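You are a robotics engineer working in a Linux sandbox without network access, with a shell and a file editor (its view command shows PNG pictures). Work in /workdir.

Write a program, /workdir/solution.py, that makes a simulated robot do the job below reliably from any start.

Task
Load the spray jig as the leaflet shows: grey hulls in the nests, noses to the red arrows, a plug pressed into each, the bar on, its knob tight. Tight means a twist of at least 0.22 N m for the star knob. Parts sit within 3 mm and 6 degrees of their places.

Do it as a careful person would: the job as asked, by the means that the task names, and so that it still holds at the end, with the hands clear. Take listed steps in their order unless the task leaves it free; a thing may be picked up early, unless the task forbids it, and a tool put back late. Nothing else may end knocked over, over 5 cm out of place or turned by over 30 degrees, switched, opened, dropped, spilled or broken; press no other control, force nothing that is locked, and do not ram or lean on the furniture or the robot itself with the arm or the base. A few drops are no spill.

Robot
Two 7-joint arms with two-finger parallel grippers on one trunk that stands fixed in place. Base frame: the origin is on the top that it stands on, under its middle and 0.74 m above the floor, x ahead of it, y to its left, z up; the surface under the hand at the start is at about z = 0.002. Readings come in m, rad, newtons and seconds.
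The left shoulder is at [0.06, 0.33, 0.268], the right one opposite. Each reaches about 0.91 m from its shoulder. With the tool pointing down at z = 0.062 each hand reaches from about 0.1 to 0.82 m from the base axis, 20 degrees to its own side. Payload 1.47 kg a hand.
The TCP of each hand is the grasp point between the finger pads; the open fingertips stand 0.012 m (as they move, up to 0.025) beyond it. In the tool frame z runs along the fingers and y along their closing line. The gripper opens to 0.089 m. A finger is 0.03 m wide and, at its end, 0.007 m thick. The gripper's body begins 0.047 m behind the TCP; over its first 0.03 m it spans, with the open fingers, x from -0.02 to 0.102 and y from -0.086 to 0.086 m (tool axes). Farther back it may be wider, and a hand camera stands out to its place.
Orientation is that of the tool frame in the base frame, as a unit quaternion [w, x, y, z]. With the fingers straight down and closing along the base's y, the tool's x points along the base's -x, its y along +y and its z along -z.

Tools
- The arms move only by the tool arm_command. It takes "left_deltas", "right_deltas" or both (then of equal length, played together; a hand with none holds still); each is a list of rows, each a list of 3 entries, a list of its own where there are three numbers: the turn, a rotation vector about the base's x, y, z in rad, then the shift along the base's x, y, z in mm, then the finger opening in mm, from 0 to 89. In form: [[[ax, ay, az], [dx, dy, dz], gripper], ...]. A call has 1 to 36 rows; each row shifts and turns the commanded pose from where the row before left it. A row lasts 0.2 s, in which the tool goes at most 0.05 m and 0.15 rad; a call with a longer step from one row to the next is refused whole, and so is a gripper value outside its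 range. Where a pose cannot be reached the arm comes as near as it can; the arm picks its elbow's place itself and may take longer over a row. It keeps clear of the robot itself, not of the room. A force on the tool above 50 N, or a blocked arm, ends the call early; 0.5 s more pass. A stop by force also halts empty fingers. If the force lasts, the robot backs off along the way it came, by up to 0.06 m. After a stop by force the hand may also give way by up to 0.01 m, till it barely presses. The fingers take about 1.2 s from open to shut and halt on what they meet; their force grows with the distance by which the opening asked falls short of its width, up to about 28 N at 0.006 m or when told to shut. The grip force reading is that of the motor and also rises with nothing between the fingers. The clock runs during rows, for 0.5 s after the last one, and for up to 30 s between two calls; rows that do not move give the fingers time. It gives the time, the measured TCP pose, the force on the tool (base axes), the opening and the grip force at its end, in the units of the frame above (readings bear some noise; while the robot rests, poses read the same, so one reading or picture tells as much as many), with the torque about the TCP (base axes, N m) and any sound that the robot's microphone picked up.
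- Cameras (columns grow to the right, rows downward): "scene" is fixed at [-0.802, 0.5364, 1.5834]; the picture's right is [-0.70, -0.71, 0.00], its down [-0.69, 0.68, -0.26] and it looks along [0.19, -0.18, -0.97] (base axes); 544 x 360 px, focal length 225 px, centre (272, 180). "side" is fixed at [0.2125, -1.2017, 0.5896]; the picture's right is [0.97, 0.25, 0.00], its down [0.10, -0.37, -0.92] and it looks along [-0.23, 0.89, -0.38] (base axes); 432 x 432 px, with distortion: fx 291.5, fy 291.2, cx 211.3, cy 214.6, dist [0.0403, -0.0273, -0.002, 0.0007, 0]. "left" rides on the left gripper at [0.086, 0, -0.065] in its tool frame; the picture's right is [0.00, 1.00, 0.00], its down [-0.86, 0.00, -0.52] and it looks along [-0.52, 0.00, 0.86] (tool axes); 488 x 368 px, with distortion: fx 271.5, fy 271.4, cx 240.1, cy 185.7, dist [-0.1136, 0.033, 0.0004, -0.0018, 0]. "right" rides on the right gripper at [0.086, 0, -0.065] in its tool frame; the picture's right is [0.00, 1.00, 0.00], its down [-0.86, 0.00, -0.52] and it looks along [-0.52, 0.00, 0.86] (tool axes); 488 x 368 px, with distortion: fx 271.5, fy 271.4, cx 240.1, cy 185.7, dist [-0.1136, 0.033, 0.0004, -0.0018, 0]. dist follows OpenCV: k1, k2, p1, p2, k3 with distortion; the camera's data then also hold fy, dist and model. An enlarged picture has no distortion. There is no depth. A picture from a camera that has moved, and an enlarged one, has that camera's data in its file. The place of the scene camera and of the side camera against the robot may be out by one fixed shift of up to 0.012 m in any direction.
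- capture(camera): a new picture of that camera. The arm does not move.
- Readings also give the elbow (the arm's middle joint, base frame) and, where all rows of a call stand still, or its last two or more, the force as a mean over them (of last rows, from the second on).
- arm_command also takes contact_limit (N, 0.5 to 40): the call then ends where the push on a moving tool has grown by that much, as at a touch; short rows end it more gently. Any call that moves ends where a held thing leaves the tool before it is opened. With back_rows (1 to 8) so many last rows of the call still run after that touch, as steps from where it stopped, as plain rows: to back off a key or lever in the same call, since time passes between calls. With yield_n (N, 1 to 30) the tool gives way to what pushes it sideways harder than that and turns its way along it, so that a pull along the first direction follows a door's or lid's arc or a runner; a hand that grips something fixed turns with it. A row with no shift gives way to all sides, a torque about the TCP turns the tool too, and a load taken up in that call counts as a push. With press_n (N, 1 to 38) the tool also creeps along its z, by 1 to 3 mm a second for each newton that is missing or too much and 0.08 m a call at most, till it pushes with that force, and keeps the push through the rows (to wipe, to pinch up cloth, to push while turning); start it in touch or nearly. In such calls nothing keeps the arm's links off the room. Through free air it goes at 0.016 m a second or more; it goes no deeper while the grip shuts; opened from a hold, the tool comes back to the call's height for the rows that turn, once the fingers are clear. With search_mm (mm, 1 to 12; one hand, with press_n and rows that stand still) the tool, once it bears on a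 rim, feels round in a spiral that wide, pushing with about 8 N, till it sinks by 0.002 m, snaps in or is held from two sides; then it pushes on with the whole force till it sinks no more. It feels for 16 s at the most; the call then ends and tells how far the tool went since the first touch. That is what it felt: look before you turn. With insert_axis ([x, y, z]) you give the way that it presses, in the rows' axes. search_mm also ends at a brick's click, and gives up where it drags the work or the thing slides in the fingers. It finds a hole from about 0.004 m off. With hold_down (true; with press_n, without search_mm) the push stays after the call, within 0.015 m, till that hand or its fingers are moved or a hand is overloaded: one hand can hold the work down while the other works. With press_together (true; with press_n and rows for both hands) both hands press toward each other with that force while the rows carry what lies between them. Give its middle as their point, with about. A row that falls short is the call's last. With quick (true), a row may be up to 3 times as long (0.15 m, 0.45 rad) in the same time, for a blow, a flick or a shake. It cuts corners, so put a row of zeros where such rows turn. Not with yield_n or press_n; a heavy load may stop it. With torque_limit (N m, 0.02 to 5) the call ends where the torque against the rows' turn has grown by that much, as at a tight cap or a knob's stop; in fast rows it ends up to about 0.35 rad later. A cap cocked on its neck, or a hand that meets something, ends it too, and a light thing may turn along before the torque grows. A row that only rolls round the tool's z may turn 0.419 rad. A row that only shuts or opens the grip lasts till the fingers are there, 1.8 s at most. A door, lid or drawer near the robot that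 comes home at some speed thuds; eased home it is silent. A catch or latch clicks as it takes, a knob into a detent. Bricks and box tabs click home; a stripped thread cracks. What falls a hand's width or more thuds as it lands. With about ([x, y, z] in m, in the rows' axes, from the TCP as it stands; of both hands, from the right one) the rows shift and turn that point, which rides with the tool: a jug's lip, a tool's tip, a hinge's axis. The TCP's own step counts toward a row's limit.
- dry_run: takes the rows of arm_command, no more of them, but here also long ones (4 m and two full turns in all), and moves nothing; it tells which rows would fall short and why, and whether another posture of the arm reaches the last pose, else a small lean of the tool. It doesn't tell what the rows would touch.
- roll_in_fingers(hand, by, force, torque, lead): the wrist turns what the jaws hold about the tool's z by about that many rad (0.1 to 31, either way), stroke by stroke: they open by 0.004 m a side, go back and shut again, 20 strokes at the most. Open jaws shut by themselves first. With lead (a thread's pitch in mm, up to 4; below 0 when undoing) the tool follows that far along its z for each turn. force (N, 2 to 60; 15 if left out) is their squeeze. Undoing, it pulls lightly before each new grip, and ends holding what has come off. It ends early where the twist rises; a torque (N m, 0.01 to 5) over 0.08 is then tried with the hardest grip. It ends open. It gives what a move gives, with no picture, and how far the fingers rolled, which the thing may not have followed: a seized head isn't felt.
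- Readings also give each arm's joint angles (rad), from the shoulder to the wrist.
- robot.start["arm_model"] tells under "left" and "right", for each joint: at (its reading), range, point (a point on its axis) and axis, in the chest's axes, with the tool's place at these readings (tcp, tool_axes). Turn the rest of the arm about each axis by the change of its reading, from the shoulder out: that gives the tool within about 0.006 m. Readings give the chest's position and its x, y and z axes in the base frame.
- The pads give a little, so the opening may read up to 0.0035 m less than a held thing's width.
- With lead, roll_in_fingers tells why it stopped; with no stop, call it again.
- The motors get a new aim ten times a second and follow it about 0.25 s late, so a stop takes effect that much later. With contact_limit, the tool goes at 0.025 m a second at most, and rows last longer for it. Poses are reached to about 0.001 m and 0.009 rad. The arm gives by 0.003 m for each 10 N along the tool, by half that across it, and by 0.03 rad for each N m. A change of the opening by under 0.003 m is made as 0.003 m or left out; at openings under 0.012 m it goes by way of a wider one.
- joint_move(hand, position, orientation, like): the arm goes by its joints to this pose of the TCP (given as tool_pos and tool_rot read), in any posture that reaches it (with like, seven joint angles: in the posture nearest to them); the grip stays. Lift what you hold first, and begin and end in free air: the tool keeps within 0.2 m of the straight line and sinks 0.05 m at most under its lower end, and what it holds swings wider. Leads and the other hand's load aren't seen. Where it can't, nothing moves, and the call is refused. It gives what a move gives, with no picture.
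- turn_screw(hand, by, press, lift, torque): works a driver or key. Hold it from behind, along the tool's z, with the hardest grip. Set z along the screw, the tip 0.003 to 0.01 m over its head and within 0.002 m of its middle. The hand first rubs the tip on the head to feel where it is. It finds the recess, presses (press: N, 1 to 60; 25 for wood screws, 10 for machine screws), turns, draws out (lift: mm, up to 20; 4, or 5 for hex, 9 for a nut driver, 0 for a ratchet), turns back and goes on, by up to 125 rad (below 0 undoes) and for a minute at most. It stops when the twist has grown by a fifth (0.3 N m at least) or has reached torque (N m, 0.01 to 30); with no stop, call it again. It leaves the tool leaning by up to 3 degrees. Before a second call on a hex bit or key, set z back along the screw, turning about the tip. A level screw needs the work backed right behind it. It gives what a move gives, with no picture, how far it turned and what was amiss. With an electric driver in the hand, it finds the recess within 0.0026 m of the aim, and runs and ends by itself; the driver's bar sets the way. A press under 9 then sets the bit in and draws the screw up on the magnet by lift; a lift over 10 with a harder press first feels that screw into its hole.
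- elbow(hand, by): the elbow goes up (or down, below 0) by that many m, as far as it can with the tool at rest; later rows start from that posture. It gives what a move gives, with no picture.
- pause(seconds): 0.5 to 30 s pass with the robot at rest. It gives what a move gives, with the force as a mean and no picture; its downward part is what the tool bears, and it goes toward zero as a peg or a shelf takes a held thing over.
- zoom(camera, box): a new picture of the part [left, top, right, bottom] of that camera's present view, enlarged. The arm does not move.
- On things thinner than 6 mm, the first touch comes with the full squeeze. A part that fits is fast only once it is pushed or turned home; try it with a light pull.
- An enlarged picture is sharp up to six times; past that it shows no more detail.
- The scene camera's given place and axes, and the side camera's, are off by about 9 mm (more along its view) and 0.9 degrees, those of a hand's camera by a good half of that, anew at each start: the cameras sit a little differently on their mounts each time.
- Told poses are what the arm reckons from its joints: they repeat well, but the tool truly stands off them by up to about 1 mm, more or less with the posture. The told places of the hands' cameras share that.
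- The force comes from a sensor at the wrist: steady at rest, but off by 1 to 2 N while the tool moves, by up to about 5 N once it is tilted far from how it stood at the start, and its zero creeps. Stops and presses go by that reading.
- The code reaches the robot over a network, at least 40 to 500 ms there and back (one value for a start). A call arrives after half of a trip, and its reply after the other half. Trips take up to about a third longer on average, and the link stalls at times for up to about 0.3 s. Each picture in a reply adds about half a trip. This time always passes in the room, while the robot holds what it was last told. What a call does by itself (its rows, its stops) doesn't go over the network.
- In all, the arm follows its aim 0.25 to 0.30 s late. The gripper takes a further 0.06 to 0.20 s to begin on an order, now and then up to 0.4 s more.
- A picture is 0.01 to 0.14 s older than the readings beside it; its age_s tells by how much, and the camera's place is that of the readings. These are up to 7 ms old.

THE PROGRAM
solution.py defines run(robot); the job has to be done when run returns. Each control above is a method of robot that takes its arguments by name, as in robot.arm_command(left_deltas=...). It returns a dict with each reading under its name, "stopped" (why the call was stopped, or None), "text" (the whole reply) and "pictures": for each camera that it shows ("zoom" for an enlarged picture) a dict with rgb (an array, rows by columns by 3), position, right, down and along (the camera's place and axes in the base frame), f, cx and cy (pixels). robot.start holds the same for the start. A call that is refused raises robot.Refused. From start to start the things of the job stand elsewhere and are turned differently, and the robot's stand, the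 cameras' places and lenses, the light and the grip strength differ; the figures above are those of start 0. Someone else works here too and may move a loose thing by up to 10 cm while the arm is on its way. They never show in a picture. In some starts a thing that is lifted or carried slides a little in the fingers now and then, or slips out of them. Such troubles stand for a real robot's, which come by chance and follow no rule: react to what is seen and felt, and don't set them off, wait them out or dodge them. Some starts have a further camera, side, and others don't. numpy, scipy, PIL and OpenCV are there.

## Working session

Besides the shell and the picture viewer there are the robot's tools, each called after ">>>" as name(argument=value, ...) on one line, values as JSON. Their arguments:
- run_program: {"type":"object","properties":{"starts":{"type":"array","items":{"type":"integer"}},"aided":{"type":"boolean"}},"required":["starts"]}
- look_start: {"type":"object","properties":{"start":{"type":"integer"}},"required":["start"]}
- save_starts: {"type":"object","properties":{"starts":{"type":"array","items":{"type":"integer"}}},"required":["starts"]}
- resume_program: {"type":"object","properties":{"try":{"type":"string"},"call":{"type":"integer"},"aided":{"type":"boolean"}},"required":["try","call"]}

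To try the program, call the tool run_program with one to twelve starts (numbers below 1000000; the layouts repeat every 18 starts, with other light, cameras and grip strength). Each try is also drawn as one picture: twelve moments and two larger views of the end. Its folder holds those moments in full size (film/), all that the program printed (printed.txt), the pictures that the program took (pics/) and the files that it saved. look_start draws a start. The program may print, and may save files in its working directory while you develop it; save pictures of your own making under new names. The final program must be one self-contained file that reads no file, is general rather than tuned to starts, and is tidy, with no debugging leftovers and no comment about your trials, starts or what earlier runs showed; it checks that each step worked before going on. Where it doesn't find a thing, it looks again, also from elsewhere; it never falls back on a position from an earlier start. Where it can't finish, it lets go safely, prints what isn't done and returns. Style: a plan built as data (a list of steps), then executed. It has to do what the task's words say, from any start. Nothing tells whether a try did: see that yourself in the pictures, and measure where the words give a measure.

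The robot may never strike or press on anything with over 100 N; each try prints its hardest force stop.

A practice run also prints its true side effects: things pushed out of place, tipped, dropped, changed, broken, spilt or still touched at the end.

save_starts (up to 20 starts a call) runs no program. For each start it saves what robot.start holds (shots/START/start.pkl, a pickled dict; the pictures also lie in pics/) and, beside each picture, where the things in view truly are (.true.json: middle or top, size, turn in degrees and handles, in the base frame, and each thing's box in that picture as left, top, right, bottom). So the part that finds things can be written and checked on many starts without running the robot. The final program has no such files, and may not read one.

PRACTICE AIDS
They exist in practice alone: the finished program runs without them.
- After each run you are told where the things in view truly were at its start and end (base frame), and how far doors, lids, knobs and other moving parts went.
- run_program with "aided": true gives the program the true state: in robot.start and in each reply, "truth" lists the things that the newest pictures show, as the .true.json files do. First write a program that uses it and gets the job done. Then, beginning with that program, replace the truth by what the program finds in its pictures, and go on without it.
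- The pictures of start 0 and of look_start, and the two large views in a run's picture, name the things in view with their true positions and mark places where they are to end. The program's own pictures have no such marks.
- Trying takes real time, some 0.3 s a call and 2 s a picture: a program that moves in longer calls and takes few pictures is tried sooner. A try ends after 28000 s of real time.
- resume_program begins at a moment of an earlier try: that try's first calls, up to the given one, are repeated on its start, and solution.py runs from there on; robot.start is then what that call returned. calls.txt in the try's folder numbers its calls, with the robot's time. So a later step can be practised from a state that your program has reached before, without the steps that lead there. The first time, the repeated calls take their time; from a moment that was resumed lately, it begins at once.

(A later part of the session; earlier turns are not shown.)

```bash
cd /workdir && cat src/a_geometry.py src/b_view.py src/c_fit.py src/d_shapes.py
```

```text
"""Load the spray jig: four hulls, a plug in each, the clamp bar, the star knob.

Everything is found with the hand cameras. Each camera's mount is first calibrated on the
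jig's red arrows; parts are then located by fitting models of their edges to the pictures.
Lengths are in m and angles in rad; a pose is a 4 x 4 matrix in the base frame.
"""
from collections import namedtuple
from contextlib import suppress
from dataclasses import dataclass
from itertools import compress, islice, permutations, product

import cv2
import numpy as np
from scipy.ndimage import gaussian_filter1d
from scipy.optimize import least_squares
from scipy.spatial.transform import Rotation

MM = 0.001
DEG = np.pi / 180
UP = np.array([0.0, 0.0, 1.0])


class Trouble(Exception):
    """A move or a check did not work out; the step may be tried again."""


# ---------------------------------------------------------------- geometry

def turn(x=0.0, y=0.0, z=0.0):
    """The rotation matrix of a rotation vector."""
    return Rotation.from_rotvec([x, y, z]).as_matrix()


def frame(position=(0, 0, 0), axes=np.eye(3)):
    pose = np.eye(4)
    pose[:3, :3], pose[:3, 3] = axes, position
    return pose


def raised(pose, by, way=UP):
    return frame(way * by) @ pose


def carry(pose, points):
    """Points given in a pose's own frame, in the frame that the pose is given in."""
    return np.asarray(points, float) @ pose[:3, :3].T + pose[:3, 3]


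def unit(vectors):
    return vectors / np.maximum(np.linalg.norm(vectors, axis=-1, keepdims=True), 1e-12)


def wrap(angle):
    return (angle + np.pi) % (2 * np.pi) - np.pi


def heading(vector):
    return np.arctan2(vector[1], vector[0])


def toward(angle):
    return np.array([np.cos(angle), np.sin(angle), 0.0])


def tilt(pose):
    """How far a pose's z leans from straight up."""
    return np.arccos(np.clip(pose[2, 2], -1, 1))


def upright(pose):
    return pose[2, 2] > 1 - 1e-9


def angle_between(a, b):
    return Rotation.from_matrix(a[:3, :3].T @ b[:3, :3]).magnitude()


def between(a, b, share):
    """The pose that share of the way from a to b."""
    spin = Rotation.from_matrix(b[:3, :3] @ a[:3, :3].T).as_rotvec()
    return frame(a[:3, 3] + share * (b - a)[:3, 3], turn(*share * spin) @ a[:3, :3])


def apart(a, b):
    """The level distance between two points."""
    return np.hypot(a[0] - b[0], a[1] - b[1])


def ring(radius, z, count=48, lobe=0.0):
    """Points round the z axis; `lobe` is the height of six lobes, two of them along y."""
    angle = np.arange(count) * 2 * np.pi / count
    radius = radius - lobe * np.cos(6 * angle)
    return np.c_[radius * np.cos(angle), radius * np.sin(angle), np.full(count, z)]


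def box(xs, ys, zs):
    return np.array([(x, y, z) for x in xs for y in ys for z in zs], float)


# ---------------------------------------------------------------- pictures

PAD_HALF = 16 * MM                              # half the width of a finger
CREAM = np.array([182.0, 178.0, 170.0])         # pictures are scaled to give the jig this colour
MAT = 97                                        # then the mat is about this green
CHANNELS = {"light": (0.3, 0.5, 0.2), "dark": (0, -1, 0),
            "red": (1, -0.5, -0.5), "blue": (-0.5, -0.5, 1)}


def fingertip(opening):
    """How far the fingertips stand beyond the TCP; they swing on 55 mm links."""
    return np.sqrt(0.055 ** 2 - (opening / 2 - 0.009) ** 2) - 0.030


def finger_blocks(opening):
    """The corners of the fingers and their links, as convex blocks in the tool frame."""
    tip, half = fingertip(opening), opening / 2
    for side in (-1, 1):
        pad = box((-PAD_HALF, PAD_HALF), (half, half + 0.007), (tip - 0.042, tip))
        back = box((-0.009, 0.009), (half + 0.007, half + 0.013), (tip - 0.042, tip - 0.008))
        joint = box((-PAD_HALF, PAD_HALF), (half, half + 0.016), (tip - 0.052, tip - 0.042))
        knuckle = box((-0.008, 0.008), (half / 2 + 0.04, half / 2 + 0.063), (-0.06, -0.048))
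        for block in (np.r_[pad, back], np.r_[joint, knuckle]):
            yield block * (1, side, 1)


class View:
    """A picture of a hand camera, with that camera's pose in the tool frame and its gains."""

    def __init__(self, picture, tool, opening, camera, gains):
        self.rgb = np.float32(picture["rgb"] * gains)
        self.focal = np.array([picture["f"], picture.get("fy", picture["f"])])
        self.middle = np.array([picture["cx"], picture["cy"]]) - 0.5
        self.lens = np.array(picture.get("dist", np.zeros(5)), float)
        self.tool, self.opening = tool, opening
        self.channels = {name: self.rgb @ np.float32(mix) for name, mix in CHANNELS.items()}
        self.remount(camera)

    def remount(self, camera):
        self.pose = self.tool @ camera
        self.eye = self.pose[:3, 3]
        self._free = None

    def project(self, points):
        local = (points - self.eye) @ self.pose[:3, :3]
        depth = np.maximum(local[..., 2], 1e-3)
        x, y = np.clip(local[..., 0] / depth, -3, 3), np.clip(local[..., 1] / depth, -3, 3)
        k1, k2, p1, p2, k3 = self.lens
        r2 = x * x + y * y
        radial = 1 + r2 * (k1 + r2 * (k2 + r2 * k3))
        bent = np.stack([x * radial + 2 * p1 * x * y + p2 * (r2 + 2 * x * x),
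                         y * radial + 2 * p2 * x * y + p1 * (r2 + 2 * y * y)], axis=-1)
        return bent * self.focal + self.middle

    def cast(self, pixels, z):
        """Where the pixels' rays meet the level z."""
        flat = (np.asarray(pixels, float).reshape(-1, 1, 2) - self.middle) / self.focal
        flat = cv2.undistortPointsIter(flat, np.eye(3), self.lens, None, None, (3, 20, 1e-9))
        rays = np.c_[flat[:, 0], np.ones(len(flat))] @ self.pose[:3, :3].T
        return self.eye + rays * (z - self.eye[2]) / np.minimum(rays[:, 2:], -1e-3)

    def sample(self, image, points):
        """An image of this view's size, read at a grid of points in space."""
        pixels = self.project(points).astype(np.float32)
        return cv2.remap(image, pixels[..., 0], pixels[..., 1], cv2.INTER_LINEAR)

    def cover(self, pose, solids):
        """A mask of the pixels that convex solids at a pose cover."""
        mask = np.zeros(self.rgb.shape[:2], np.uint8)
        for solid in solids:
            corners = np.clip(self.project(carry(pose, solid)), -2000, 2000)
            cv2.fillConvexPoly(mask, cv2.convexHull(np.int32(16 * corners)), 1, shift=4)
        return mask

    @property
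    def free(self):
        """1 where the picture shows the room, 0 at its border and on the hand's fingers."""
        if self._free is None:
            fingers = self.cover(self.tool, finger_blocks(self.opening))
            self._free = np.float32(np.pad(1 - fingers[2:-2, 2:-2], 2))
        return self._free

    def shows(self, points):
        return self.sample(self.free, np.reshape(points, (1, -1, 3)))[0] > 0.99

    def plan(self, z, cell=1 * MM, span=0.36):
        """The picture as seen from above on the level z: (points, colours, where known)."""
        middle = self.cast([np.array(self.rgb.shape[1::-1]) / 2], z)[0]
        steps = np.arange(-span, span, cell)
        points = np.stack(np.meshgrid(middle[0] + steps, middle[1] + steps, [z]), axis=-1)[:, :, 0]
        return points, self.sample(self.rgb, points), self.sample(self.free, points) > 0.99


def is_red(rgb):
    return rgb[..., 0] > 1.35 * np.maximum(rgb[..., 1], rgb[..., 2]) + 6


def is_blue(rgb):
    return (rgb[..., 2] > 1.5 * rgb[..., 0] + 10) & (rgb[..., 2] > 1.2 * rgb[..., 1] + 4)


def is_green(rgb):
    return (rgb[..., 1] > 1.15 * rgb[..., 0] + 2) & (rgb[..., 1] > 1.04 * rgb[..., 2])


def is_plain(rgb):
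    return ~(is_red(rgb) | is_green(rgb) | is_blue(rgb))


def is_black(rgb):
    return is_plain(rgb) & (rgb.max(axis=-1) < 95)


def is_grey(rgb):
    """Primer is darker than the table and cooler than the jig, also where that is in shadow."""
    red, green, blue = np.moveaxis(rgb / CREAM, -1, 0)
    return is_plain(rgb) & ((green < 0.3) | (green < 0.9) & (blue > 1.025 * red))


def disc(size):
    return cv2.getStructuringElement(cv2.MORPH_ELLIPSE, (size, size))


def patches(mask, least, most):
    """The connected patches of a mask with an area in that range, each as its indices."""
    count, labels, stats, _ = cv2.connectedComponentsWithStats(mask.astype(np.uint8))
    for label in range(1, count):
        left, top, width, height, area = stats[label]
        if least <= area <= most:
            rows, columns = np.nonzero(labels[top:top + height, left:left + width] == label)
            yield rows + top, columns + left


# ---------------------------------------------------------------- fitting shapes to pictures

# Edge points, each with the direction along the edge and the one across it. A "line" is thin
# and dark, a "hole" is dark on its inner side, an "outline" is a solid's edge against the room.
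Edges = namedtuple("Edges", "kind points along across")
# How far along its normal each edge point was found, and by how much blur may swell it.
Measured = namedtuple("Measured", "points normals offsets swell found")


def straights(kind, segments, z, spacing=2 * MM):
    """Level edges between points given in mm; an outline runs anticlockwise."""
    points, along = [], []
    for start, end in np.array(segments, float) * MM:
        count = max(2, round(np.linalg.norm(end - start) / spacing))
        points += [(*point, z) for point in np.linspace(start, end, count)]
        along += [(*unit(end - start), 0)] * count
    return Edges(kind, np.array(points), np.array(along), np.cross(along, UP))


def holes(radius, z, xs=(0,)):
    outward = np.tile(ring(1, 0, round(radius * 6000)), (len(xs), 1))
    middles = np.repeat([(x, 0, z) for x in xs], len(outward) // len(xs), axis=0)
    return Edges("hole", middles + radius * outward, np.cross(UP, outward), outward)


def outlines(solids, view):
    """The edges that convex solids, given as point clouds, show against their background."""
    pixels = [view.project(solid).astype(np.float32) for solid in solids]
    corners = [cv2.convexHull(shown, returnPoints=False)[:, 0] for shown in pixels]
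    for index, solid in enumerate(solids):
        loop = solid[np.r_[corners[index], corners[index][0]]]
        way = np.r_[0, np.cumsum(np.linalg.norm(np.diff(loop, axis=0), axis=1))]
        stations = np.arange(0.5 * MM, way[-1], max(1.2 * MM, way[-1] / 250))
        side = np.searchsorted(way, stations) - 1
        along = unit(loop[side + 1] - loop[side])
        points = loop[side] + along * (stations - way[side])[:, None]
        keep = np.ones(len(points), bool)
        for other in set(range(len(solids))) - {index}:
            polygon = pixels[other][corners[other]]
            keep &= [cv2.pointPolygonTest(polygon, tuple(pixel), True) < -1
                     for pixel in view.project(points)]
        if keep.any():
            across = np.cross(along, points - view.eye)
            yield Edges("outline", points[keep], along[keep], across[keep])


def faces(pose, view):
    """Whether a part at that pose has its top toward the camera."""
    return unit(view.eye - pose[:3, 3]) @ pose[:3, 2] > 0.3


def edges_in_view(shape, pose, view):
    """The edges of a shape at that pose which face the camera."""
    if not shape.marks:
        yield from outlines([carry(pose, solid) for solid in shape.solids], view)
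    elif faces(pose, view):
        for kind, points, along, across in shape.marks:
            points, axes = carry(pose, points), pose[:3, :3].T
            along, across = along @ axes, across @ axes
            near = np.sum(across * unit(view.eye - points), axis=1) > -0.25
            keep = near | (kind != "hole")
            if keep.any():
                yield Edges(kind, points[keep], along[keep], across[keep])


def measure(shape, edges, view, reach):
    """Search across each edge point for the edge itself."""
    rays = edges.points - view.eye
    normals = unit(np.cross(edges.along, rays))
    normals *= np.sign(np.sum(normals * edges.across, axis=1))[:, None]
    blur = max(np.median(np.linalg.norm(rays, axis=1)) / view.focal[0], 0.25 * MM)
    step = blur / 2
    count = int(reach / step) + 1
    offsets = np.arange(-count - 6, count + 7) * step
    grid = edges.points[:, None] + offsets[:, None] * normals[:, None]
    image = view.channels[shape.colour if edges.kind == "outline" else "light"]
    profile = np.mean([view.sample(image, grid + shift * edges.along[:, None])
                       for shift in (-0.6 * MM, 0, 0.6 * MM)], axis=0)
    if edges.kind == "line":
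        response, least = 4 * gaussian_filter1d(profile, 2, order=2), 0.4
    else:
        sign = 1 if edges.kind == "hole" else -1
        response, least = 2 * sign * gaussian_filter1d(profile, 2, order=1), 2.5
    free = view.sample(view.free, grid) > 0.99
    response = np.where(free[:, :-6] & free[:, 6:], response[:, 3:-3], 0)[:, 2:-2]
    offsets = offsets[5:-5]
    best = 1 + np.argmax((response * np.exp(-0.3 * (offsets / reach) ** 2))[:, 1:-1], axis=1)
    before, peak, after = (response[np.arange(len(best)), best + k] for k in (-1, 0, 1))
    fine = np.clip((before - after) / np.minimum(2 * (before - 2 * peak + after), -1e-6), -1, 1)
    shown = free[:, count + 3] & free[:, count + 9]
    found = (peak > least) & (peak >= 0.9 * np.maximum(before, after))
    swell = np.full(len(best), blur * (edges.kind == "outline"))
    columns = edges.points, normals, offsets[best] + fine * step, swell, found
    return Measured(*(column[shown] for column in columns))


def measure_all(shape, pose, views, reach):
    parts = [measure(shape, edges, view, reach) for view in views
             for edges in edges_in_view(shape, pose, view)]
    empty = np.zeros((0, 3)), np.zeros((0, 3)), np.zeros(0), np.zeros(0), np.zeros(0, bool)
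    return Measured(*(np.concatenate(column) for column in zip(empty, *parts)))


def agreement(shape, pose, view):
    """The share of a shape's visible edges that the picture shows where the pose has them.
    Each kind of edge counts the same."""
    slack = 0.35 * MM + 0.4 * np.linalg.norm(pose[:3, 3] - view.eye) / view.focal[0]
    hits = {}
    for edges in edges_in_view(shape, pose, view):
        seen = measure(shape, edges, view, 2 * MM)
        hits.setdefault(edges.kind, []).extend(seen.found & (abs(seen.offsets) < slack))
    return np.mean([sum(kind) / max(len(kind), 20) for kind in hits.values()] or [0])


def fit(shape, pose, views, slack, axes=np.eye(3), reach=4 * MM):
    """Refine a pose. `slack` is how far it may be off along and about each of `axes`."""
    slack, total = np.array(slack), np.zeros(6)
    for reach in (reach, reach, 3 * MM, 2 * MM, 1.5 * MM, 1.5 * MM):
        seen = measure_all(shape, pose, views, reach)
        points, normals, offsets, swell, _ = (column[seen.found] for column in seen)
        pivot = carry(pose, shape.middle)
        slope = np.c_[normals @ axes, np.cross(points - pivot, normals) @ axes] * slack
        slope, change = np.c_[slope, swell], np.zeros(7)
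        for scale in (reach, reach / 2, reach / 4, reach / 4):
            weight = 1 / (1 + ((offsets - slope @ change) / scale) ** 2) ** 2 / (1 * MM) ** 2
            change = np.linalg.solve(slope.T * weight @ slope + np.eye(7),
                                     slope.T * weight @ offsets - np.r_[total, 0])
        total += change[:6]
        shift, spin = (change[:6] * slack).reshape(2, 3) @ axes.T
        pose = frame(pivot + shift, turn(*spin)) @ frame(-pivot) @ pose
    return pose


# ---------------------------------------------------------------- the parts and the jig

@dataclass(eq=False)
class Shape:
    """A part as the cameras see it. Its origin is on its underside, on its hole or axis."""
    name: str
    solids: list            # convex point clouds
    tint: object            # tells which pixels have its colour
    colour: str             # the channel in which its outline stands out, if any
    marks: list             # Edges on its top; without any, it is known by its outline
    period: float           # the turn about z after which it looks the same; 0 if it is round

    @property
    def points(self):
        return np.vstack(self.solids)

    @property
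    def cloud(self):
        """Points all through the box that holds it."""
        spans = zip(self.points.min(axis=0), self.points.max(axis=0))
        return box(*(np.linspace(low, high, 2 + int((high - low) / 0.012)) for low, high in spans))

    @property
    def size(self):
        return np.ptp(self.points, axis=0)

    @property
    def middle(self):
        return self.points.min(axis=0) + self.size / 2

    def about_middle(self, axes):
        """The change of pose that turns it about its middle."""
        return frame(self.middle, axes) @ frame(-self.middle)


DECK = 21.5 * MM
GROOVES = ([((-50, y), (22, y)) for y in (-18, 18)] + [((-38.2, -15), (-38.2, 15))]
           + [((x, 19 * side), (x, 23 * side))
              for x in (-43, -31.2, -16.3, -3.3, 10.5) for side in (-1, 1)])
PROFILE = [(-42, 0), (28, 0), (41, 8), (45, 16), (25, 21.5), (-55, 21.5), (-53, 8)]    # nose along x
HULL = Shape("hull", [np.array([(x, y, z) for x, z in PROFILE for y in (-24.7, 24.7)]) * MM],
             is_grey, None, [holes(10.7 * MM, DECK), straights("line", GROOVES, DECK)], 2 * np.pi)
PLUG = Shape("plug", [np.r_[ring(0.0118, 0.018), ring(0.0128, 0.017), ring(0.0128, 0.0063)],
                      np.r_[ring(0.0102, 0.006), ring(0.0100, 0.004), ring(0.0083, 0)]],
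             is_red, "red", [], 0)
BAR_RIM = [((-178, -10), (178, -10)), ((180, -8), (180, 8)),
           ((178, 10), (-178, 10)), ((-180, 8), (-180, -8))]
BAR = Shape("bar", [box((x, x + 0.06), (-0.01, 0.01), (0, 0.012)) for x in np.linspace(-0.18, 0.12, 6)],
            is_blue, "blue",
            [holes(4.9 * MM, 0.012, (-0.1685, 0, 0.1685)),
             straights("outline", BAR_RIM, 0.012, 4 * MM)], np.pi)
KNOB = Shape("knob", [np.r_[ring(0.0159, 0.021, lobe=0.0011), ring(0.0171, 0.019, lobe=0.0012),
                            ring(0.0171, 0.008, lobe=0.0012)],
                      np.r_[ring(0.0092, 0.008), ring(0.0092, 0)]], is_black, "dark", [], np.pi / 3)

# The jig's frame is on the table under the stud, with x pointing as the arrows do.
FLOOR = 3 * MM              # loose parts lie on the table, the mat or a tray: this high, +- 3 mm
PLATE = 10 * MM
NESTS = (-0.120, -0.046, 0.046, 0.120)
ARROWS = np.array([(0.053, y, PLATE) for y in NESTS])
POSTS = np.array([(0, -0.1685, 0.059), (0, 0, 0.064), (0, 0.1685, 0.059)])
LEAFLET = -0.165            # the nearest that its front edge comes
WALL = -0.595               # the wall on one side of the bench
BOXES = 0.58                # where the boxes and the label feeder on its other side begin
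# Until the jig has been seen, the arms move as if the wall and the leaflet were this near.
CRAMPED = frame((0.31, -0.05, 0), turn(z=np.pi))
```

```bash
cd /workdir && cat src/e_find.py src/e_tumbled.py src/f_room.py src/h_grasp.py
```

```text
# ---------------------------------------------------------------- finding things in a picture

def spot_arrows(view):
    """The middles of the small red triangles on the level of the jig's plate."""
    points, rgb, known = view.plan(PLATE)
    redness = rgb @ np.float32(CHANNELS["red"])
    for rows, columns in patches(is_red(rgb) & known, 90, 330):
        top, left = max(rows.min() - 4, 0), max(columns.min() - 4, 0)
        window = np.s_[top:rows.max() + 5, left:columns.max() + 5]
        if known[window].all():
            low, high = np.percentile(redness[window], (20, 95))
            weight = np.clip((redness[window] - low) / (high - low) - 0.25, 0, 0.5)
            yield np.tensordot(weight, points[window], 2) / weight.sum()


def spot_jig(view):
    """The jig's pose and its four arrows as the view has them, or None."""
    arrows = np.array(list(spot_arrows(view)))
    for a, b in permutations(arrows, 2):
        pose = frame(axes=turn(z=heading(b - a) - np.pi / 2))
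        pose[:3, 3] = (a + b) / 2 - carry(pose, ARROWS).mean(axis=0)
        gaps = np.linalg.norm(carry(pose, ARROWS)[:, None] - arrows, axis=2)
        if gaps.min(axis=1).max() < 8 * MM:
            beyond = view.sample(view.rgb, carry(pose, ARROWS + (0.03, 0, 0))[None])
            behind = view.sample(view.rgb, carry(pose, ARROWS - (0.03, 0, 0))[None])
            if is_green(beyond).sum() > is_green(behind).sum():
                return pose, arrows[gaps.argmin(axis=1)]
    return None


def hull_at(view, hole):
    """The pose of a hull with its hole there: so turned that no colour shows within it and the grooves
    on its deck show best."""
    poses = [frame(hole, turn(z=yaw * DEG)) for yaw in np.arange(0, 360, 1.5)]

    def read(image, points):
        return view.sample(image, np.array([carry(pose, points) for pose in poses]))

    grooves = HULL.marks[1]
    side, groove, other = (read(view.channels["light"], grooves.points + shift * grooves.across)
                           for shift in (-2 * MM, 0, 2 * MM))
    depth = np.clip(np.minimum(side, other) - groove, -5, 10) * (read(view.free, grooves.points) > 0.99)
    top = box(np.linspace(-0.052, 0.042, 20), np.linspace(-0.022, 0.022, 8), [0.018])
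    outside = ~is_plain(read(view.rgb, top)) & (read(view.free, top) > 0.99)
    return poses[np.argmax(depth.mean(axis=1) - 40 * outside.mean(axis=1))]


def spot_hulls(view):
    """A hull is a dark hole amid grey."""
    points, rgb, known = view.plan(FLOOR + DECK)
    light = rgb @ np.float32(CHANNELS["light"])
    dark = light < 0.5 * cv2.morphologyEx(light, cv2.MORPH_CLOSE, np.ones((25, 25)))
    dark = cv2.morphologyEx(np.uint8(dark & known), cv2.MORPH_OPEN, disc(11))
    for patch in patches(dark, 200, 520):
        hole = points[patch].mean(axis=0) - (0, 0, DECK)
        rim = hole + ring(0.015, DECK)[None]
        colours = view.sample(view.rgb, rim)
        if np.mean(is_blue(colours) | is_green(colours) | ~view.shows(rim)) < 0.15:
            yield [hull_at(view, hole)]


def spot_plugs(view):
    points, rgb, known = view.plan(FLOOR + 0.012)
    for patch in patches(is_red(rgb) & known, 330, 1500):
        yield [frame(points[patch].mean(axis=0) - (0, 0, 0.012))]


def spot_bars(view):
    """The bar is a long blue strip; of its ends, only one need be in view."""
    points, rgb, known = view.plan(FLOOR + 0.008, span=0.45)
    blue = np.uint8(is_blue(rgb) & known)
    wide = cv2.morphologyEx(blue, cv2.MORPH_OPEN, np.ones((41, 41)))
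    wide = cv2.dilate(wide, np.ones((31, 31))) | cv2.dilate(np.uint8(~known), np.ones((9, 9)))
    for patch in patches(blue > wide, 2500, 16000):
        strip = points[patch] - (0, 0, 0.008)
        middle = strip.mean(axis=0)
        along = np.linalg.svd(strip - middle, full_matrices=False)[2][0]
        low, high = np.percentile((strip - middle) @ along, (0.3, 99.7))
        if high - low > 0.15 and len(strip) * MM ** 2 > 0.014 * (high - low):
            yield [frame(middle + shift * along, turn(z=heading(along)))
                   for shift in (low + 0.18, high - 0.18)]


def spot_knobs(view):
    points, rgb, known = view.plan(FLOOR + 0.014)
    dark = cv2.morphologyEx(np.uint8(is_black(rgb) & known), cv2.MORPH_CLOSE, disc(5))
    for patch in patches(cv2.morphologyEx(dark, cv2.MORPH_OPEN, disc(25)), 600, 2600):
        middle = points[patch].mean(axis=0) - (0, 0, 0.014)
        yield [frame(middle, turn(z=yaw * DEG)) for yaw in (0, 20, 40)]


SPOTTERS = {HULL: spot_hulls, PLUG: spot_plugs, BAR: spot_bars, KNOB: spot_knobs}


def lying(shape):
    """The slack for fitting a part that stands on the bench."""
    return 5 * MM, 5 * MM, 2 * MM, 0, 0, 0.1 * bool(shape.period)


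def confirms(view, shape, pose):
    """Whether a view from nearby shows a part upright at that pose, a hull with its nose that way."""
    return agreement(shape, pose, view) > 0.6 and (
        shape is not HULL or angle_between(pose, hull_at(view, pose[:3, 3])) < 10 * DEG)


def sight(shape, view):
    """The poses of all parts of that shape which a view shows standing upright."""
    for guesses in SPOTTERS[shape](view):
        poses = [fit(shape, guess, [view], lying(shape)) for guess in guesses]
        scores = [agreement(shape, pose, view) for pose in poses]
        if max(scores) > 0.5:
            yield poses[np.argmax(scores)]
# ---------------------------------------------------------------- parts that lie anyhow

def evidence(shape, view, others):
    """An image that is 1 where a view has a part's colour and -1 where not. It is 0 where the
    fingers hide the room, and where one of the others, each (pose, solids), gives that colour."""
    rgb = cv2.GaussianBlur(view.rgb, (0, 0), 0.7)
    mat = rgb[is_green(rgb), 1]
    exposure = max(1, np.median(mat) / MAT) if len(mat) > 2000 else 1
    image = np.where(shape.tint(rgb / exposure), 1, -1) * view.free
    for other in others:
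        image[(cv2.dilate(view.cover(*other), disc(5)) > 0) & (image > 0)] = 0
    return np.float32(image)


def is_crisp(view, mask):
    """Tells a grey thing from a soft shadow."""
    fine, coarse = (cv2.GaussianBlur(view.channels["light"], (0, 0), blur) for blur in (1, 3))
    return mask.any() and np.median((abs(fine - coarse) / (coarse + 10))[mask > 0]) > 0.015


def spot_blobs(shape, view, image):
    """(clearness, rough pose) wherever such an image has a patch of about the part's size."""
    points, _, _ = view.plan(FLOOR + 0.015, 2 * MM)
    plan = view.sample(image, points)
    length, width, height = shape.size
    steps = np.arange(-length / 2 - 0.02, length / 2 + 0.021, 2 * MM)
    yaws = np.arange(0, np.pi, 0.012 / length) if length > 2 * width else [0]
    scores = []
    for yaw in yaws:
        x, y, _ = abs(box(steps, steps, [0])[:, [1, 0, 2]] @ turn(z=yaw)).T
        core = (x < 0.42 * length) & (y < 0.35 * (width + height) / 2)
        around = (x < length / 2 + 0.016) & (y < width / 2 + 0.016) & (y > width / 2 + 0.006)
        kernel = (core / core.sum() - 0.5 * around / around.sum()).reshape(len(steps), -1)
        scores.append(cv2.filter2D(plan, -1, kernel, borderType=cv2.BORDER_CONSTANT))
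    best = np.max(scores, axis=0)
    while best.max() > (1.15 if shape is BAR else 0.9):
        peak = np.unravel_index(best.argmax(), best.shape)
        yaw = yaws[np.argmax([score[peak] for score in scores])]
        pose = frame(points[peak], turn(z=yaw)) @ frame(-shape.middle)
        if shape is not HULL or is_crisp(view, view.cover(pose, shape.solids)):
            yield best.max(), pose
        x, y, _ = np.moveaxis(abs((points - points[peak]) @ turn(z=yaw)), -1, 0)
        best[(x < 0.7 * length) & (y < 0.5 * width + 0.008)] = 0


def tally(shape, pose, views, images):
    """The sum of the evidence within a part's silhouettes, and their area."""
    masks = [view.cover(pose, shape.solids) for view in views]
    areas = [cv2.countNonZero(mask) for mask in masks]
    return np.dot([cv2.mean(*pair)[0] for pair in zip(images, masks)], areas), sum(areas)


def spill(shape, pose, views, images):
    """The mean evidence in a band round a part's silhouettes; -1 if it stands out clearly."""
    masks = [view.cover(pose, shape.solids) for view in views]
    bands = [cv2.dilate(mask, disc(17)) > cv2.dilate(mask, disc(7)) for mask in masks]
    around = np.concatenate([image[band] for image, band in zip(images, bands)])
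    return around.sum() / max(np.count_nonzero(around), 1)


def climb(shape, pose, score, freedoms):
    """Shift a part, and with six freedoms turn it too, for as long as that raises a score."""
    levers = np.r_[1, 1, 1, np.hypot(*(np.roll(shape.size, k) for k in (1, 2))) / 2]
    best = score(pose)
    for step in (4 * MM, 2 * MM, 1 * MM):
        moves = [sign * step * row for row in np.diag(1 / levers)[:freedoms] for sign in (1, -1)]
        moves = [shape.about_middle(turn(*move[3:])) @ frame(move[:3]) for move in moves]
        for _ in range(6):
            start = pose
            for move in moves:
                if (value := score(pose @ move)) > best:
                    best, pose = value, pose @ move
            if pose is start:
                break
    return pose


def resolve(shape, rough, views, images):
    """The pose of a part that the first view shows at a rough one, or None if it is no such part."""
    def score(pose):
        return tally(shape, pose, views, images)[0]

    def edges(pose):
        edged = [view for view in views if faces(pose, view) or not shape.marks]
        return sum(agreement(shape, pose, view) - 0.45 for view in edged) / len(views)

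    def merit(pose):
        return min(score(pose) / area, 1) + edges(pose)

    middle = carry(rough, shape.middle)
    along = [frame(views[0].cast(views[0].project(middle), z)[0] - middle) @ rough
             for z in np.arange(0.008, 0.08, 0.005)]
    pose = climb(shape, max(along, key=score), score, 3)
    area = max(tally(shape, pose, views, images)[1], 1)
    pitches = np.linspace(-1, 1, 5) * np.arcsin(min(0.032 / shape.size[0], 1))
    turns = [turn(z=yaw) @ turn(x=roll * DEG) @ turn(y=pitch) for pitch in pitches
             for roll in range(0, 360, 45) for yaw in ((0, np.pi) if shape is HULL else (0,))]
    poses = [climb(shape, pose @ shape.about_middle(axes), score, 3) for axes in turns]
    poses += [climb(shape, pose, score, 6) for pose in sorted(poses, key=score)[-8:]] + [rough]
    slack = *[3 * MM] * 3, *(6 * MM / shape.size[[1, 0, 0]] * (1, 1, bool(shape.period)))
    for keep in (8, 1):
        poses = [fit(shape, pose, views, slack, pose[:3, :3], 5 * MM) for pose in poses]
        poses = sorted(poses, key=merit)[-keep:]
    best = poses[0]
    if tilt(best) < 15 * DEG:
        level = frame(carry(best, shape.middle), turn(z=heading(best[:3, 0]))) @ frame(-shape.middle)
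        level = fit(shape, level, views, lying(shape))
        best = level if merit(level) > merit(best) - (0.05 if shape.marks else 0.12) else best
    hits, area = tally(shape, best, views, images)
    proof = hits / max(area, 1) + edges(best) - max(0, spill(shape, best, views, images) + 0.3)
    return best if proof > (0.5 if shape.marks else 0.7) else None
# ---------------------------------------------------------------- room to move

# A box in its own frame, grown by a radius all round.
Block = namedtuple("Block", "pose low high radius", defaults=(0,))


def block_of(shape, pose):
    return Block(pose, shape.points.min(axis=0), shape.points.max(axis=0))


def column(pose, height, radius):
    return Block(pose, (0, 0, -radius), (0, 0, height - radius), radius)


def rod(start, end, radius):
    spin = Rotation.align_vectors([end - start], [UP])[0].as_matrix()
    return Block(frame(start, spin), (0, 0, 0), (0, 0, np.linalg.norm(end - start)), radius)


MAST = [Block(frame(), (-0.02, -0.02, 0), (0.02, 0.02, 0.05), 0.03),
        Block(frame(), (-0.1, -0.04, 0.075), (0.082, 0.04, 0.112)),
        column(frame((0, 0, 0.11), turn(y=-14 * DEG)), 0.8, 0.022)]


def fixtures(jig):
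    """The robot's mast, the jig, the slope of the leaflet behind it and what flanks the bench."""
    posts = [column(jig @ frame((0, y, 0)), z + 2 * MM, 7 * MM) for _, y, z in POSTS]
    slope = jig @ frame((LEAFLET, 0, 0), turn(y=-30 * DEG))
    return MAST + posts + [Block(jig, (-0.07, -0.185, 0), (0.065, 0.185, PLATE)),
                           Block(slope, (-0.3, -0.29, 0), (0, 0.29, 0.31)),
                           Block(jig, (-1, -2, -1), (1, WALL, 2)),
                           Block(jig, (-1, BOXES, -1), (1, 2, 0.08))]


def clearances(points, blocks):
    """Each point's distance to the nearest block; it is below zero inside one."""
    least = np.full(len(points), np.inf)
    for pose, low, high, radius in blocks:
        local = (points - pose[:3, 3]) @ pose[:3, :3]
        out = np.maximum(low - local, local - high)
        distance = np.linalg.norm(np.maximum(out, 0), axis=1) + np.minimum(out.max(axis=1), 0)
        least = np.minimum(least, distance - radius)
    return least


def finger_points(opening):
    """Points all over the fingers, in the tool frame."""
    tip, half, span = fingertip(opening), opening / 2, np.linspace
    finger = np.r_[box(span(-PAD_HALF, PAD_HALF, 5), (half, half + 0.007), span(tip - 0.04, tip, 6)),
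                   box((-0.009, 0, 0.009), [half + 0.013], span(tip - 0.05, tip - 0.008, 6))]
    return np.r_[finger, finger * (1, -1, 1)]


def body_points(opening):
    """Points all over the gripper's links and body, its camera and the wrist."""
    span, knuckle = np.linspace, opening / 2 + 0.042
    return np.r_[box((-0.012, 0.012), span(-knuckle, knuckle, 11), [-0.048]),
                 box(span(-0.02, 0.102, 9), span(-0.04, 0.04, 6), (-0.047, -0.08)),
                 *(ring(0.045, z, 12) for z in (-0.09, -0.13, -0.17, -0.22))]


def elbow_room(tool, opening, blocks):
    """The free distance round a hand at that pose. Its body also has to clear the trays' rims."""
    fingers, body = carry(tool, finger_points(opening)), carry(tool, body_points(opening))
    return min(clearances(np.r_[fingers, body], blocks).min(), body[:, 2].min() - 0.016)


def bare_spots(shape, spots, views):
    """(clutter, pose) for a part laid over each of these spots, in several directions. The clutter
    is how much the colour varies there in the newest view that shows it, and how hard the part
    would be to make out: the mat is best, and the trays do for all but the bar."""
    length, width, _ = shape.size / 2 + (0.025, 0.02, 0)
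    patch = box(np.linspace(-length, length, int(length / 0.004)), np.linspace(-width, width, 11), [0])
    poses = [frame(spot, turn(z=yaw * DEG)) for spot in spots for yaw in range(0, 180, 30)]
    for view in reversed(views):
        if poses:
            points = np.array([carry(pose, patch) for pose in poses])
            known = view.sample(view.free, points) > 0.99
            shown = known.mean(axis=1) > 0.85
            for pose, colours, seen in compress(zip(poses, view.sample(view.rgb, points), known), shown):
                colours = colours[seen]
                spread = colours.std(axis=0).max() / (colours.mean() + 30)
                hiding = 0.5 * is_plain(colours).mean() + is_blue(colours).mean() * (shape is BAR)
                yield spread + hiding + 0.5 * np.mean(~seen), pose
            poses = list(compress(poses, ~shown))
# ---------------------------------------------------------------- how the parts are held and seated

# places: where along its x the part may be taken, best first; height: the middle of its gripped
# sides; width: its size between the fingers; gap: the fingertips' least height over its
# underside when it is seated; lean: the most that the tool may lean then; tips: the slant from
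# which it falls back upright.
Hold = namedtuple("Hold", "places height width gap lean tips")
HOLDS = {HULL: Hold((-0.025, 0.025, -0.042), 0.015, 0.0495, 0.007, 35 * DEG, 72 * DEG),
         PLUG: Hold((0,), 0.013, 0.0256, 0.009, 35 * DEG, 22 * DEG),
         BAR: Hold((0,), 0.008, 0.020, 0.003, 25 * DEG, 48 * DEG),
         KNOB: Hold((0,), 0.014, 0.034, 0.008, 2 * DEG, 22 * DEG)}
ROUND = PLUG, KNOB
LEANS = np.array((0, -12, 12, -22, 22, -32, 32, 45, 55, 65)) * DEG
PLAYS = (16 * MM, 6 * MM)           # how much wider than a part the fingers open to take it
LOOSE = 11 * MM                     # and to let it go
REGRASP = 4                         # the cost of setting a part down to take it anew
Grasp = namedtuple("Grasp", "cost tool width opening back")     # back: the way the hand comes from


def alike(shape, pose):
    """The poses in which a part looks and works as it does in that one."""
    period = shape.period or 30 * DEG
    return [pose @ frame(axes=turn(z=k * period)) for k in range(round(2 * np.pi / period))]


def stray(shape, a, b):
    """How far a part's farthest point moves from one pose to another."""
    return np.linalg.norm(carry(a, shape.points) - carry(b, shape.points), axis=1).max()


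def pinches(shape, part):
    """The lines on which the fingers can shut on a part: (cost, middle, direction, width)."""
    hold, thick = HOLDS[shape], shape.size[2]
    poses = alike(shape, part)
    lines = [(0, hold.height, pose[:3, 1], hold.width) for pose in poses[:(len(poses) + 1) // 2]]
    level = np.cross(UP, part[:3, 2 if shape in ROUND else 0])
    if not upright(part) and np.linalg.norm(level) > 0.3:
        width = np.ptp(carry(part, shape.points) @ unit(level))
        lines += [(0, hold.height, unit(level), hold.width) if shape in ROUND
                  else (1.5, thick / 2, unit(level), width)]
    if shape not in ROUND:
        lines += [(0, thick / 2, part[:3, 2], thick)]
    for (cost, height, across, width), (rank, x) in product(lines, enumerate(hold.places)):
        for sign in (1, -1) * bool(abs(across[2]) < 0.7):
            yield cost + 0.7 * rank + 3 * abs(across[2]), carry(part, (x, 0, height)), sign * across, width


def pad_spot(width, up, depth):
    """The point between the pads that they cover best, if the fingers may reach only that deep
    below it. It and `up` are in the tool frame."""
    tip = fingertip(width)
    spots = box(np.arange(-14, 15) * MM, [0], tip - np.arange(1.5, 14, 0.5) * MM)
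    lowest = tip * up[2] - PAD_HALF * abs(up[0]) - (width / 2 + 0.012) * abs(up[1])
    cover = (tip - spots[:, 2]) * (PAD_HALF - abs(spots[:, 0])) * (spots @ up - lowest <= depth + 1e-6)
    return spots[cover.argmax()] if cover.any() else None


def grasps(shape, part):
    """The ways to shut the fingers on a part, however it lies."""
    hold, floor = HOLDS[shape], carry(part, shape.points)[:, 2].min()
    for (cost, middle, across, width), lean in product(pinches(shape, part), LEANS):
        back = unit(UP - across * across[2])
        axes = np.column_stack([np.cross(back, across), across, -back]) @ turn(y=lean)
        deepest = hold.height - hold.gap if upright(part) else middle[2] - floor - 2 * MM
        for shallow, depth in enumerate([deepest] if upright(part) else [deepest, deepest - 6 * MM]):
            spot = pad_spot(width, axes[2], depth)
            if spot is None:
                continue
            tool = frame(middle, axes) @ frame(-spot)
            if clearances(carry(tool, body_points(width)), [block_of(shape, part)]).min() < 4 * MM:
                continue
            later = 0 if upright(part) else min(
                (cost for cost, _ in landings(shape, np.linalg.inv(tool) @ part, width)), default=None)
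            for narrow, play in enumerate(PLAYS * (later is not None)):
                yield Grasp(cost + 2 * abs(lean) + shallow + later + narrow, tool, width, width + play, back)


def centred(shape, grip):
    """A grip after the fingers have shut, which centre the part and square it to the pads."""
    across = grip[1, :3] * ((1, 1, 0) if shape in ROUND else np.eye(3)[1 + np.argmax(abs(grip[1, 1:3]))])
    axes = turn(*np.cross(grip[:3, :3] @ unit(across), (0, 1, 0))) @ grip[:3, :3]
    return frame(carry(grip, shape.middle) * (1, 0, 1), axes) @ frame(-shape.middle)


def landings(shape, grip, width):
    """The ways to set a part down over the origin, each (cost, the tool's pose). At best it ends
    upright; else a round part on its side, from where the next grasp can right it."""
    tips, step = HOLDS[shape].tips, 7.5 * DEG
    rests = [(1, 0, tips), (1 if shape is BAR else 3, np.pi, tips)]
    rests += [(2, np.pi / 2, 18 * DEG)] * (shape in ROUND)
    clouds = carry(grip, shape.points), finger_points(width + LOOSE), body_points(width + LOOSE)
    rising = grip[:3, 1 if abs(grip[1, 2]) > 0.7 else 2]
    level = np.arctan2(rising[0], -rising[2]) % step
    for lean, side in product(level + step * np.arange(-7, 12), np.array((0, -35, 35, -45, 45)) * DEG):
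        axes = cv2.Rodrigues(np.array([side, 0, 0]))[0] @ cv2.Rodrigues(np.array([0, lean, 0]))[0] @ DOWN
        part, fingers, body = ((cloud @ axes[2]).min() for cloud in clouds)
        floor = min(part, fingers)
        slant = np.arccos(np.clip(axes[2] @ grip[:3, 2], -1, 1))
        if shape is BAR and abs(axes[2] @ grip[:3, 0]) > 0.04:
            continue
        for regrasps, rest, tolerance in rests:
            miss = abs(slant - rest) / tolerance
            if miss < 1 and part - floor < 8 * MM and body - floor > 18 * MM:
                x, y, _ = axes @ carry(grip, shape.middle)
                cost = REGRASP * regrasps + 3 * miss + 0.3 * abs(lean) + abs(side) + 100 * (part - floor)
                yield cost, frame((-x, -y, -floor), axes)


def nudges(*moves):
    """Small changes of a pose, given as (x in mm, y in mm, turn in degrees)."""
    return [frame((x * MM, y * MM, 0), turn(z=yaw * DEG)) for x, y, yaw in moves]


def rosette(*radii):
    return nudges(*((*point[:2], 0) for index, radius in enumerate(radii)
                    for point in ring(radius, 0, 6 + 4 * index)))


# free: the height over its seat at which a part still touches nothing; stages: for each ledge on
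# which it may catch, the height under which it is past it, and the nudges to try.
Seating = namedtuple("Seating", "free stages")
SEATINGS = {
    HULL: Seating(8 * MM, [(2.4 * MM, nudges((-1.5, 0, 0), (1.5, 0, 0), (0, 1.5, 0), (0, -1.5, 0),
                                              (0, 0, 1), (0, 0, -1)) + rosette(2.8))]),
    PLUG: Seating(10 * MM, [(3 * MM, rosette(2))]),
    BAR: Seating(26 * MM, [(18.5 * MM, rosette(1.2, 2.4)),
                           (4 * MM, nudges((0, 0, 0.35), (0, 0, -0.35), (0, 0, 0.7), (0, 0, -0.7),
                                           (0.6, 0, 0), (-0.6, 0, 0), (0, 0, 1.1), (0, 0, -1.1)))]),
    KNOB: Seating(7 * MM, [(3 * MM, rosette(1.5))])}
```

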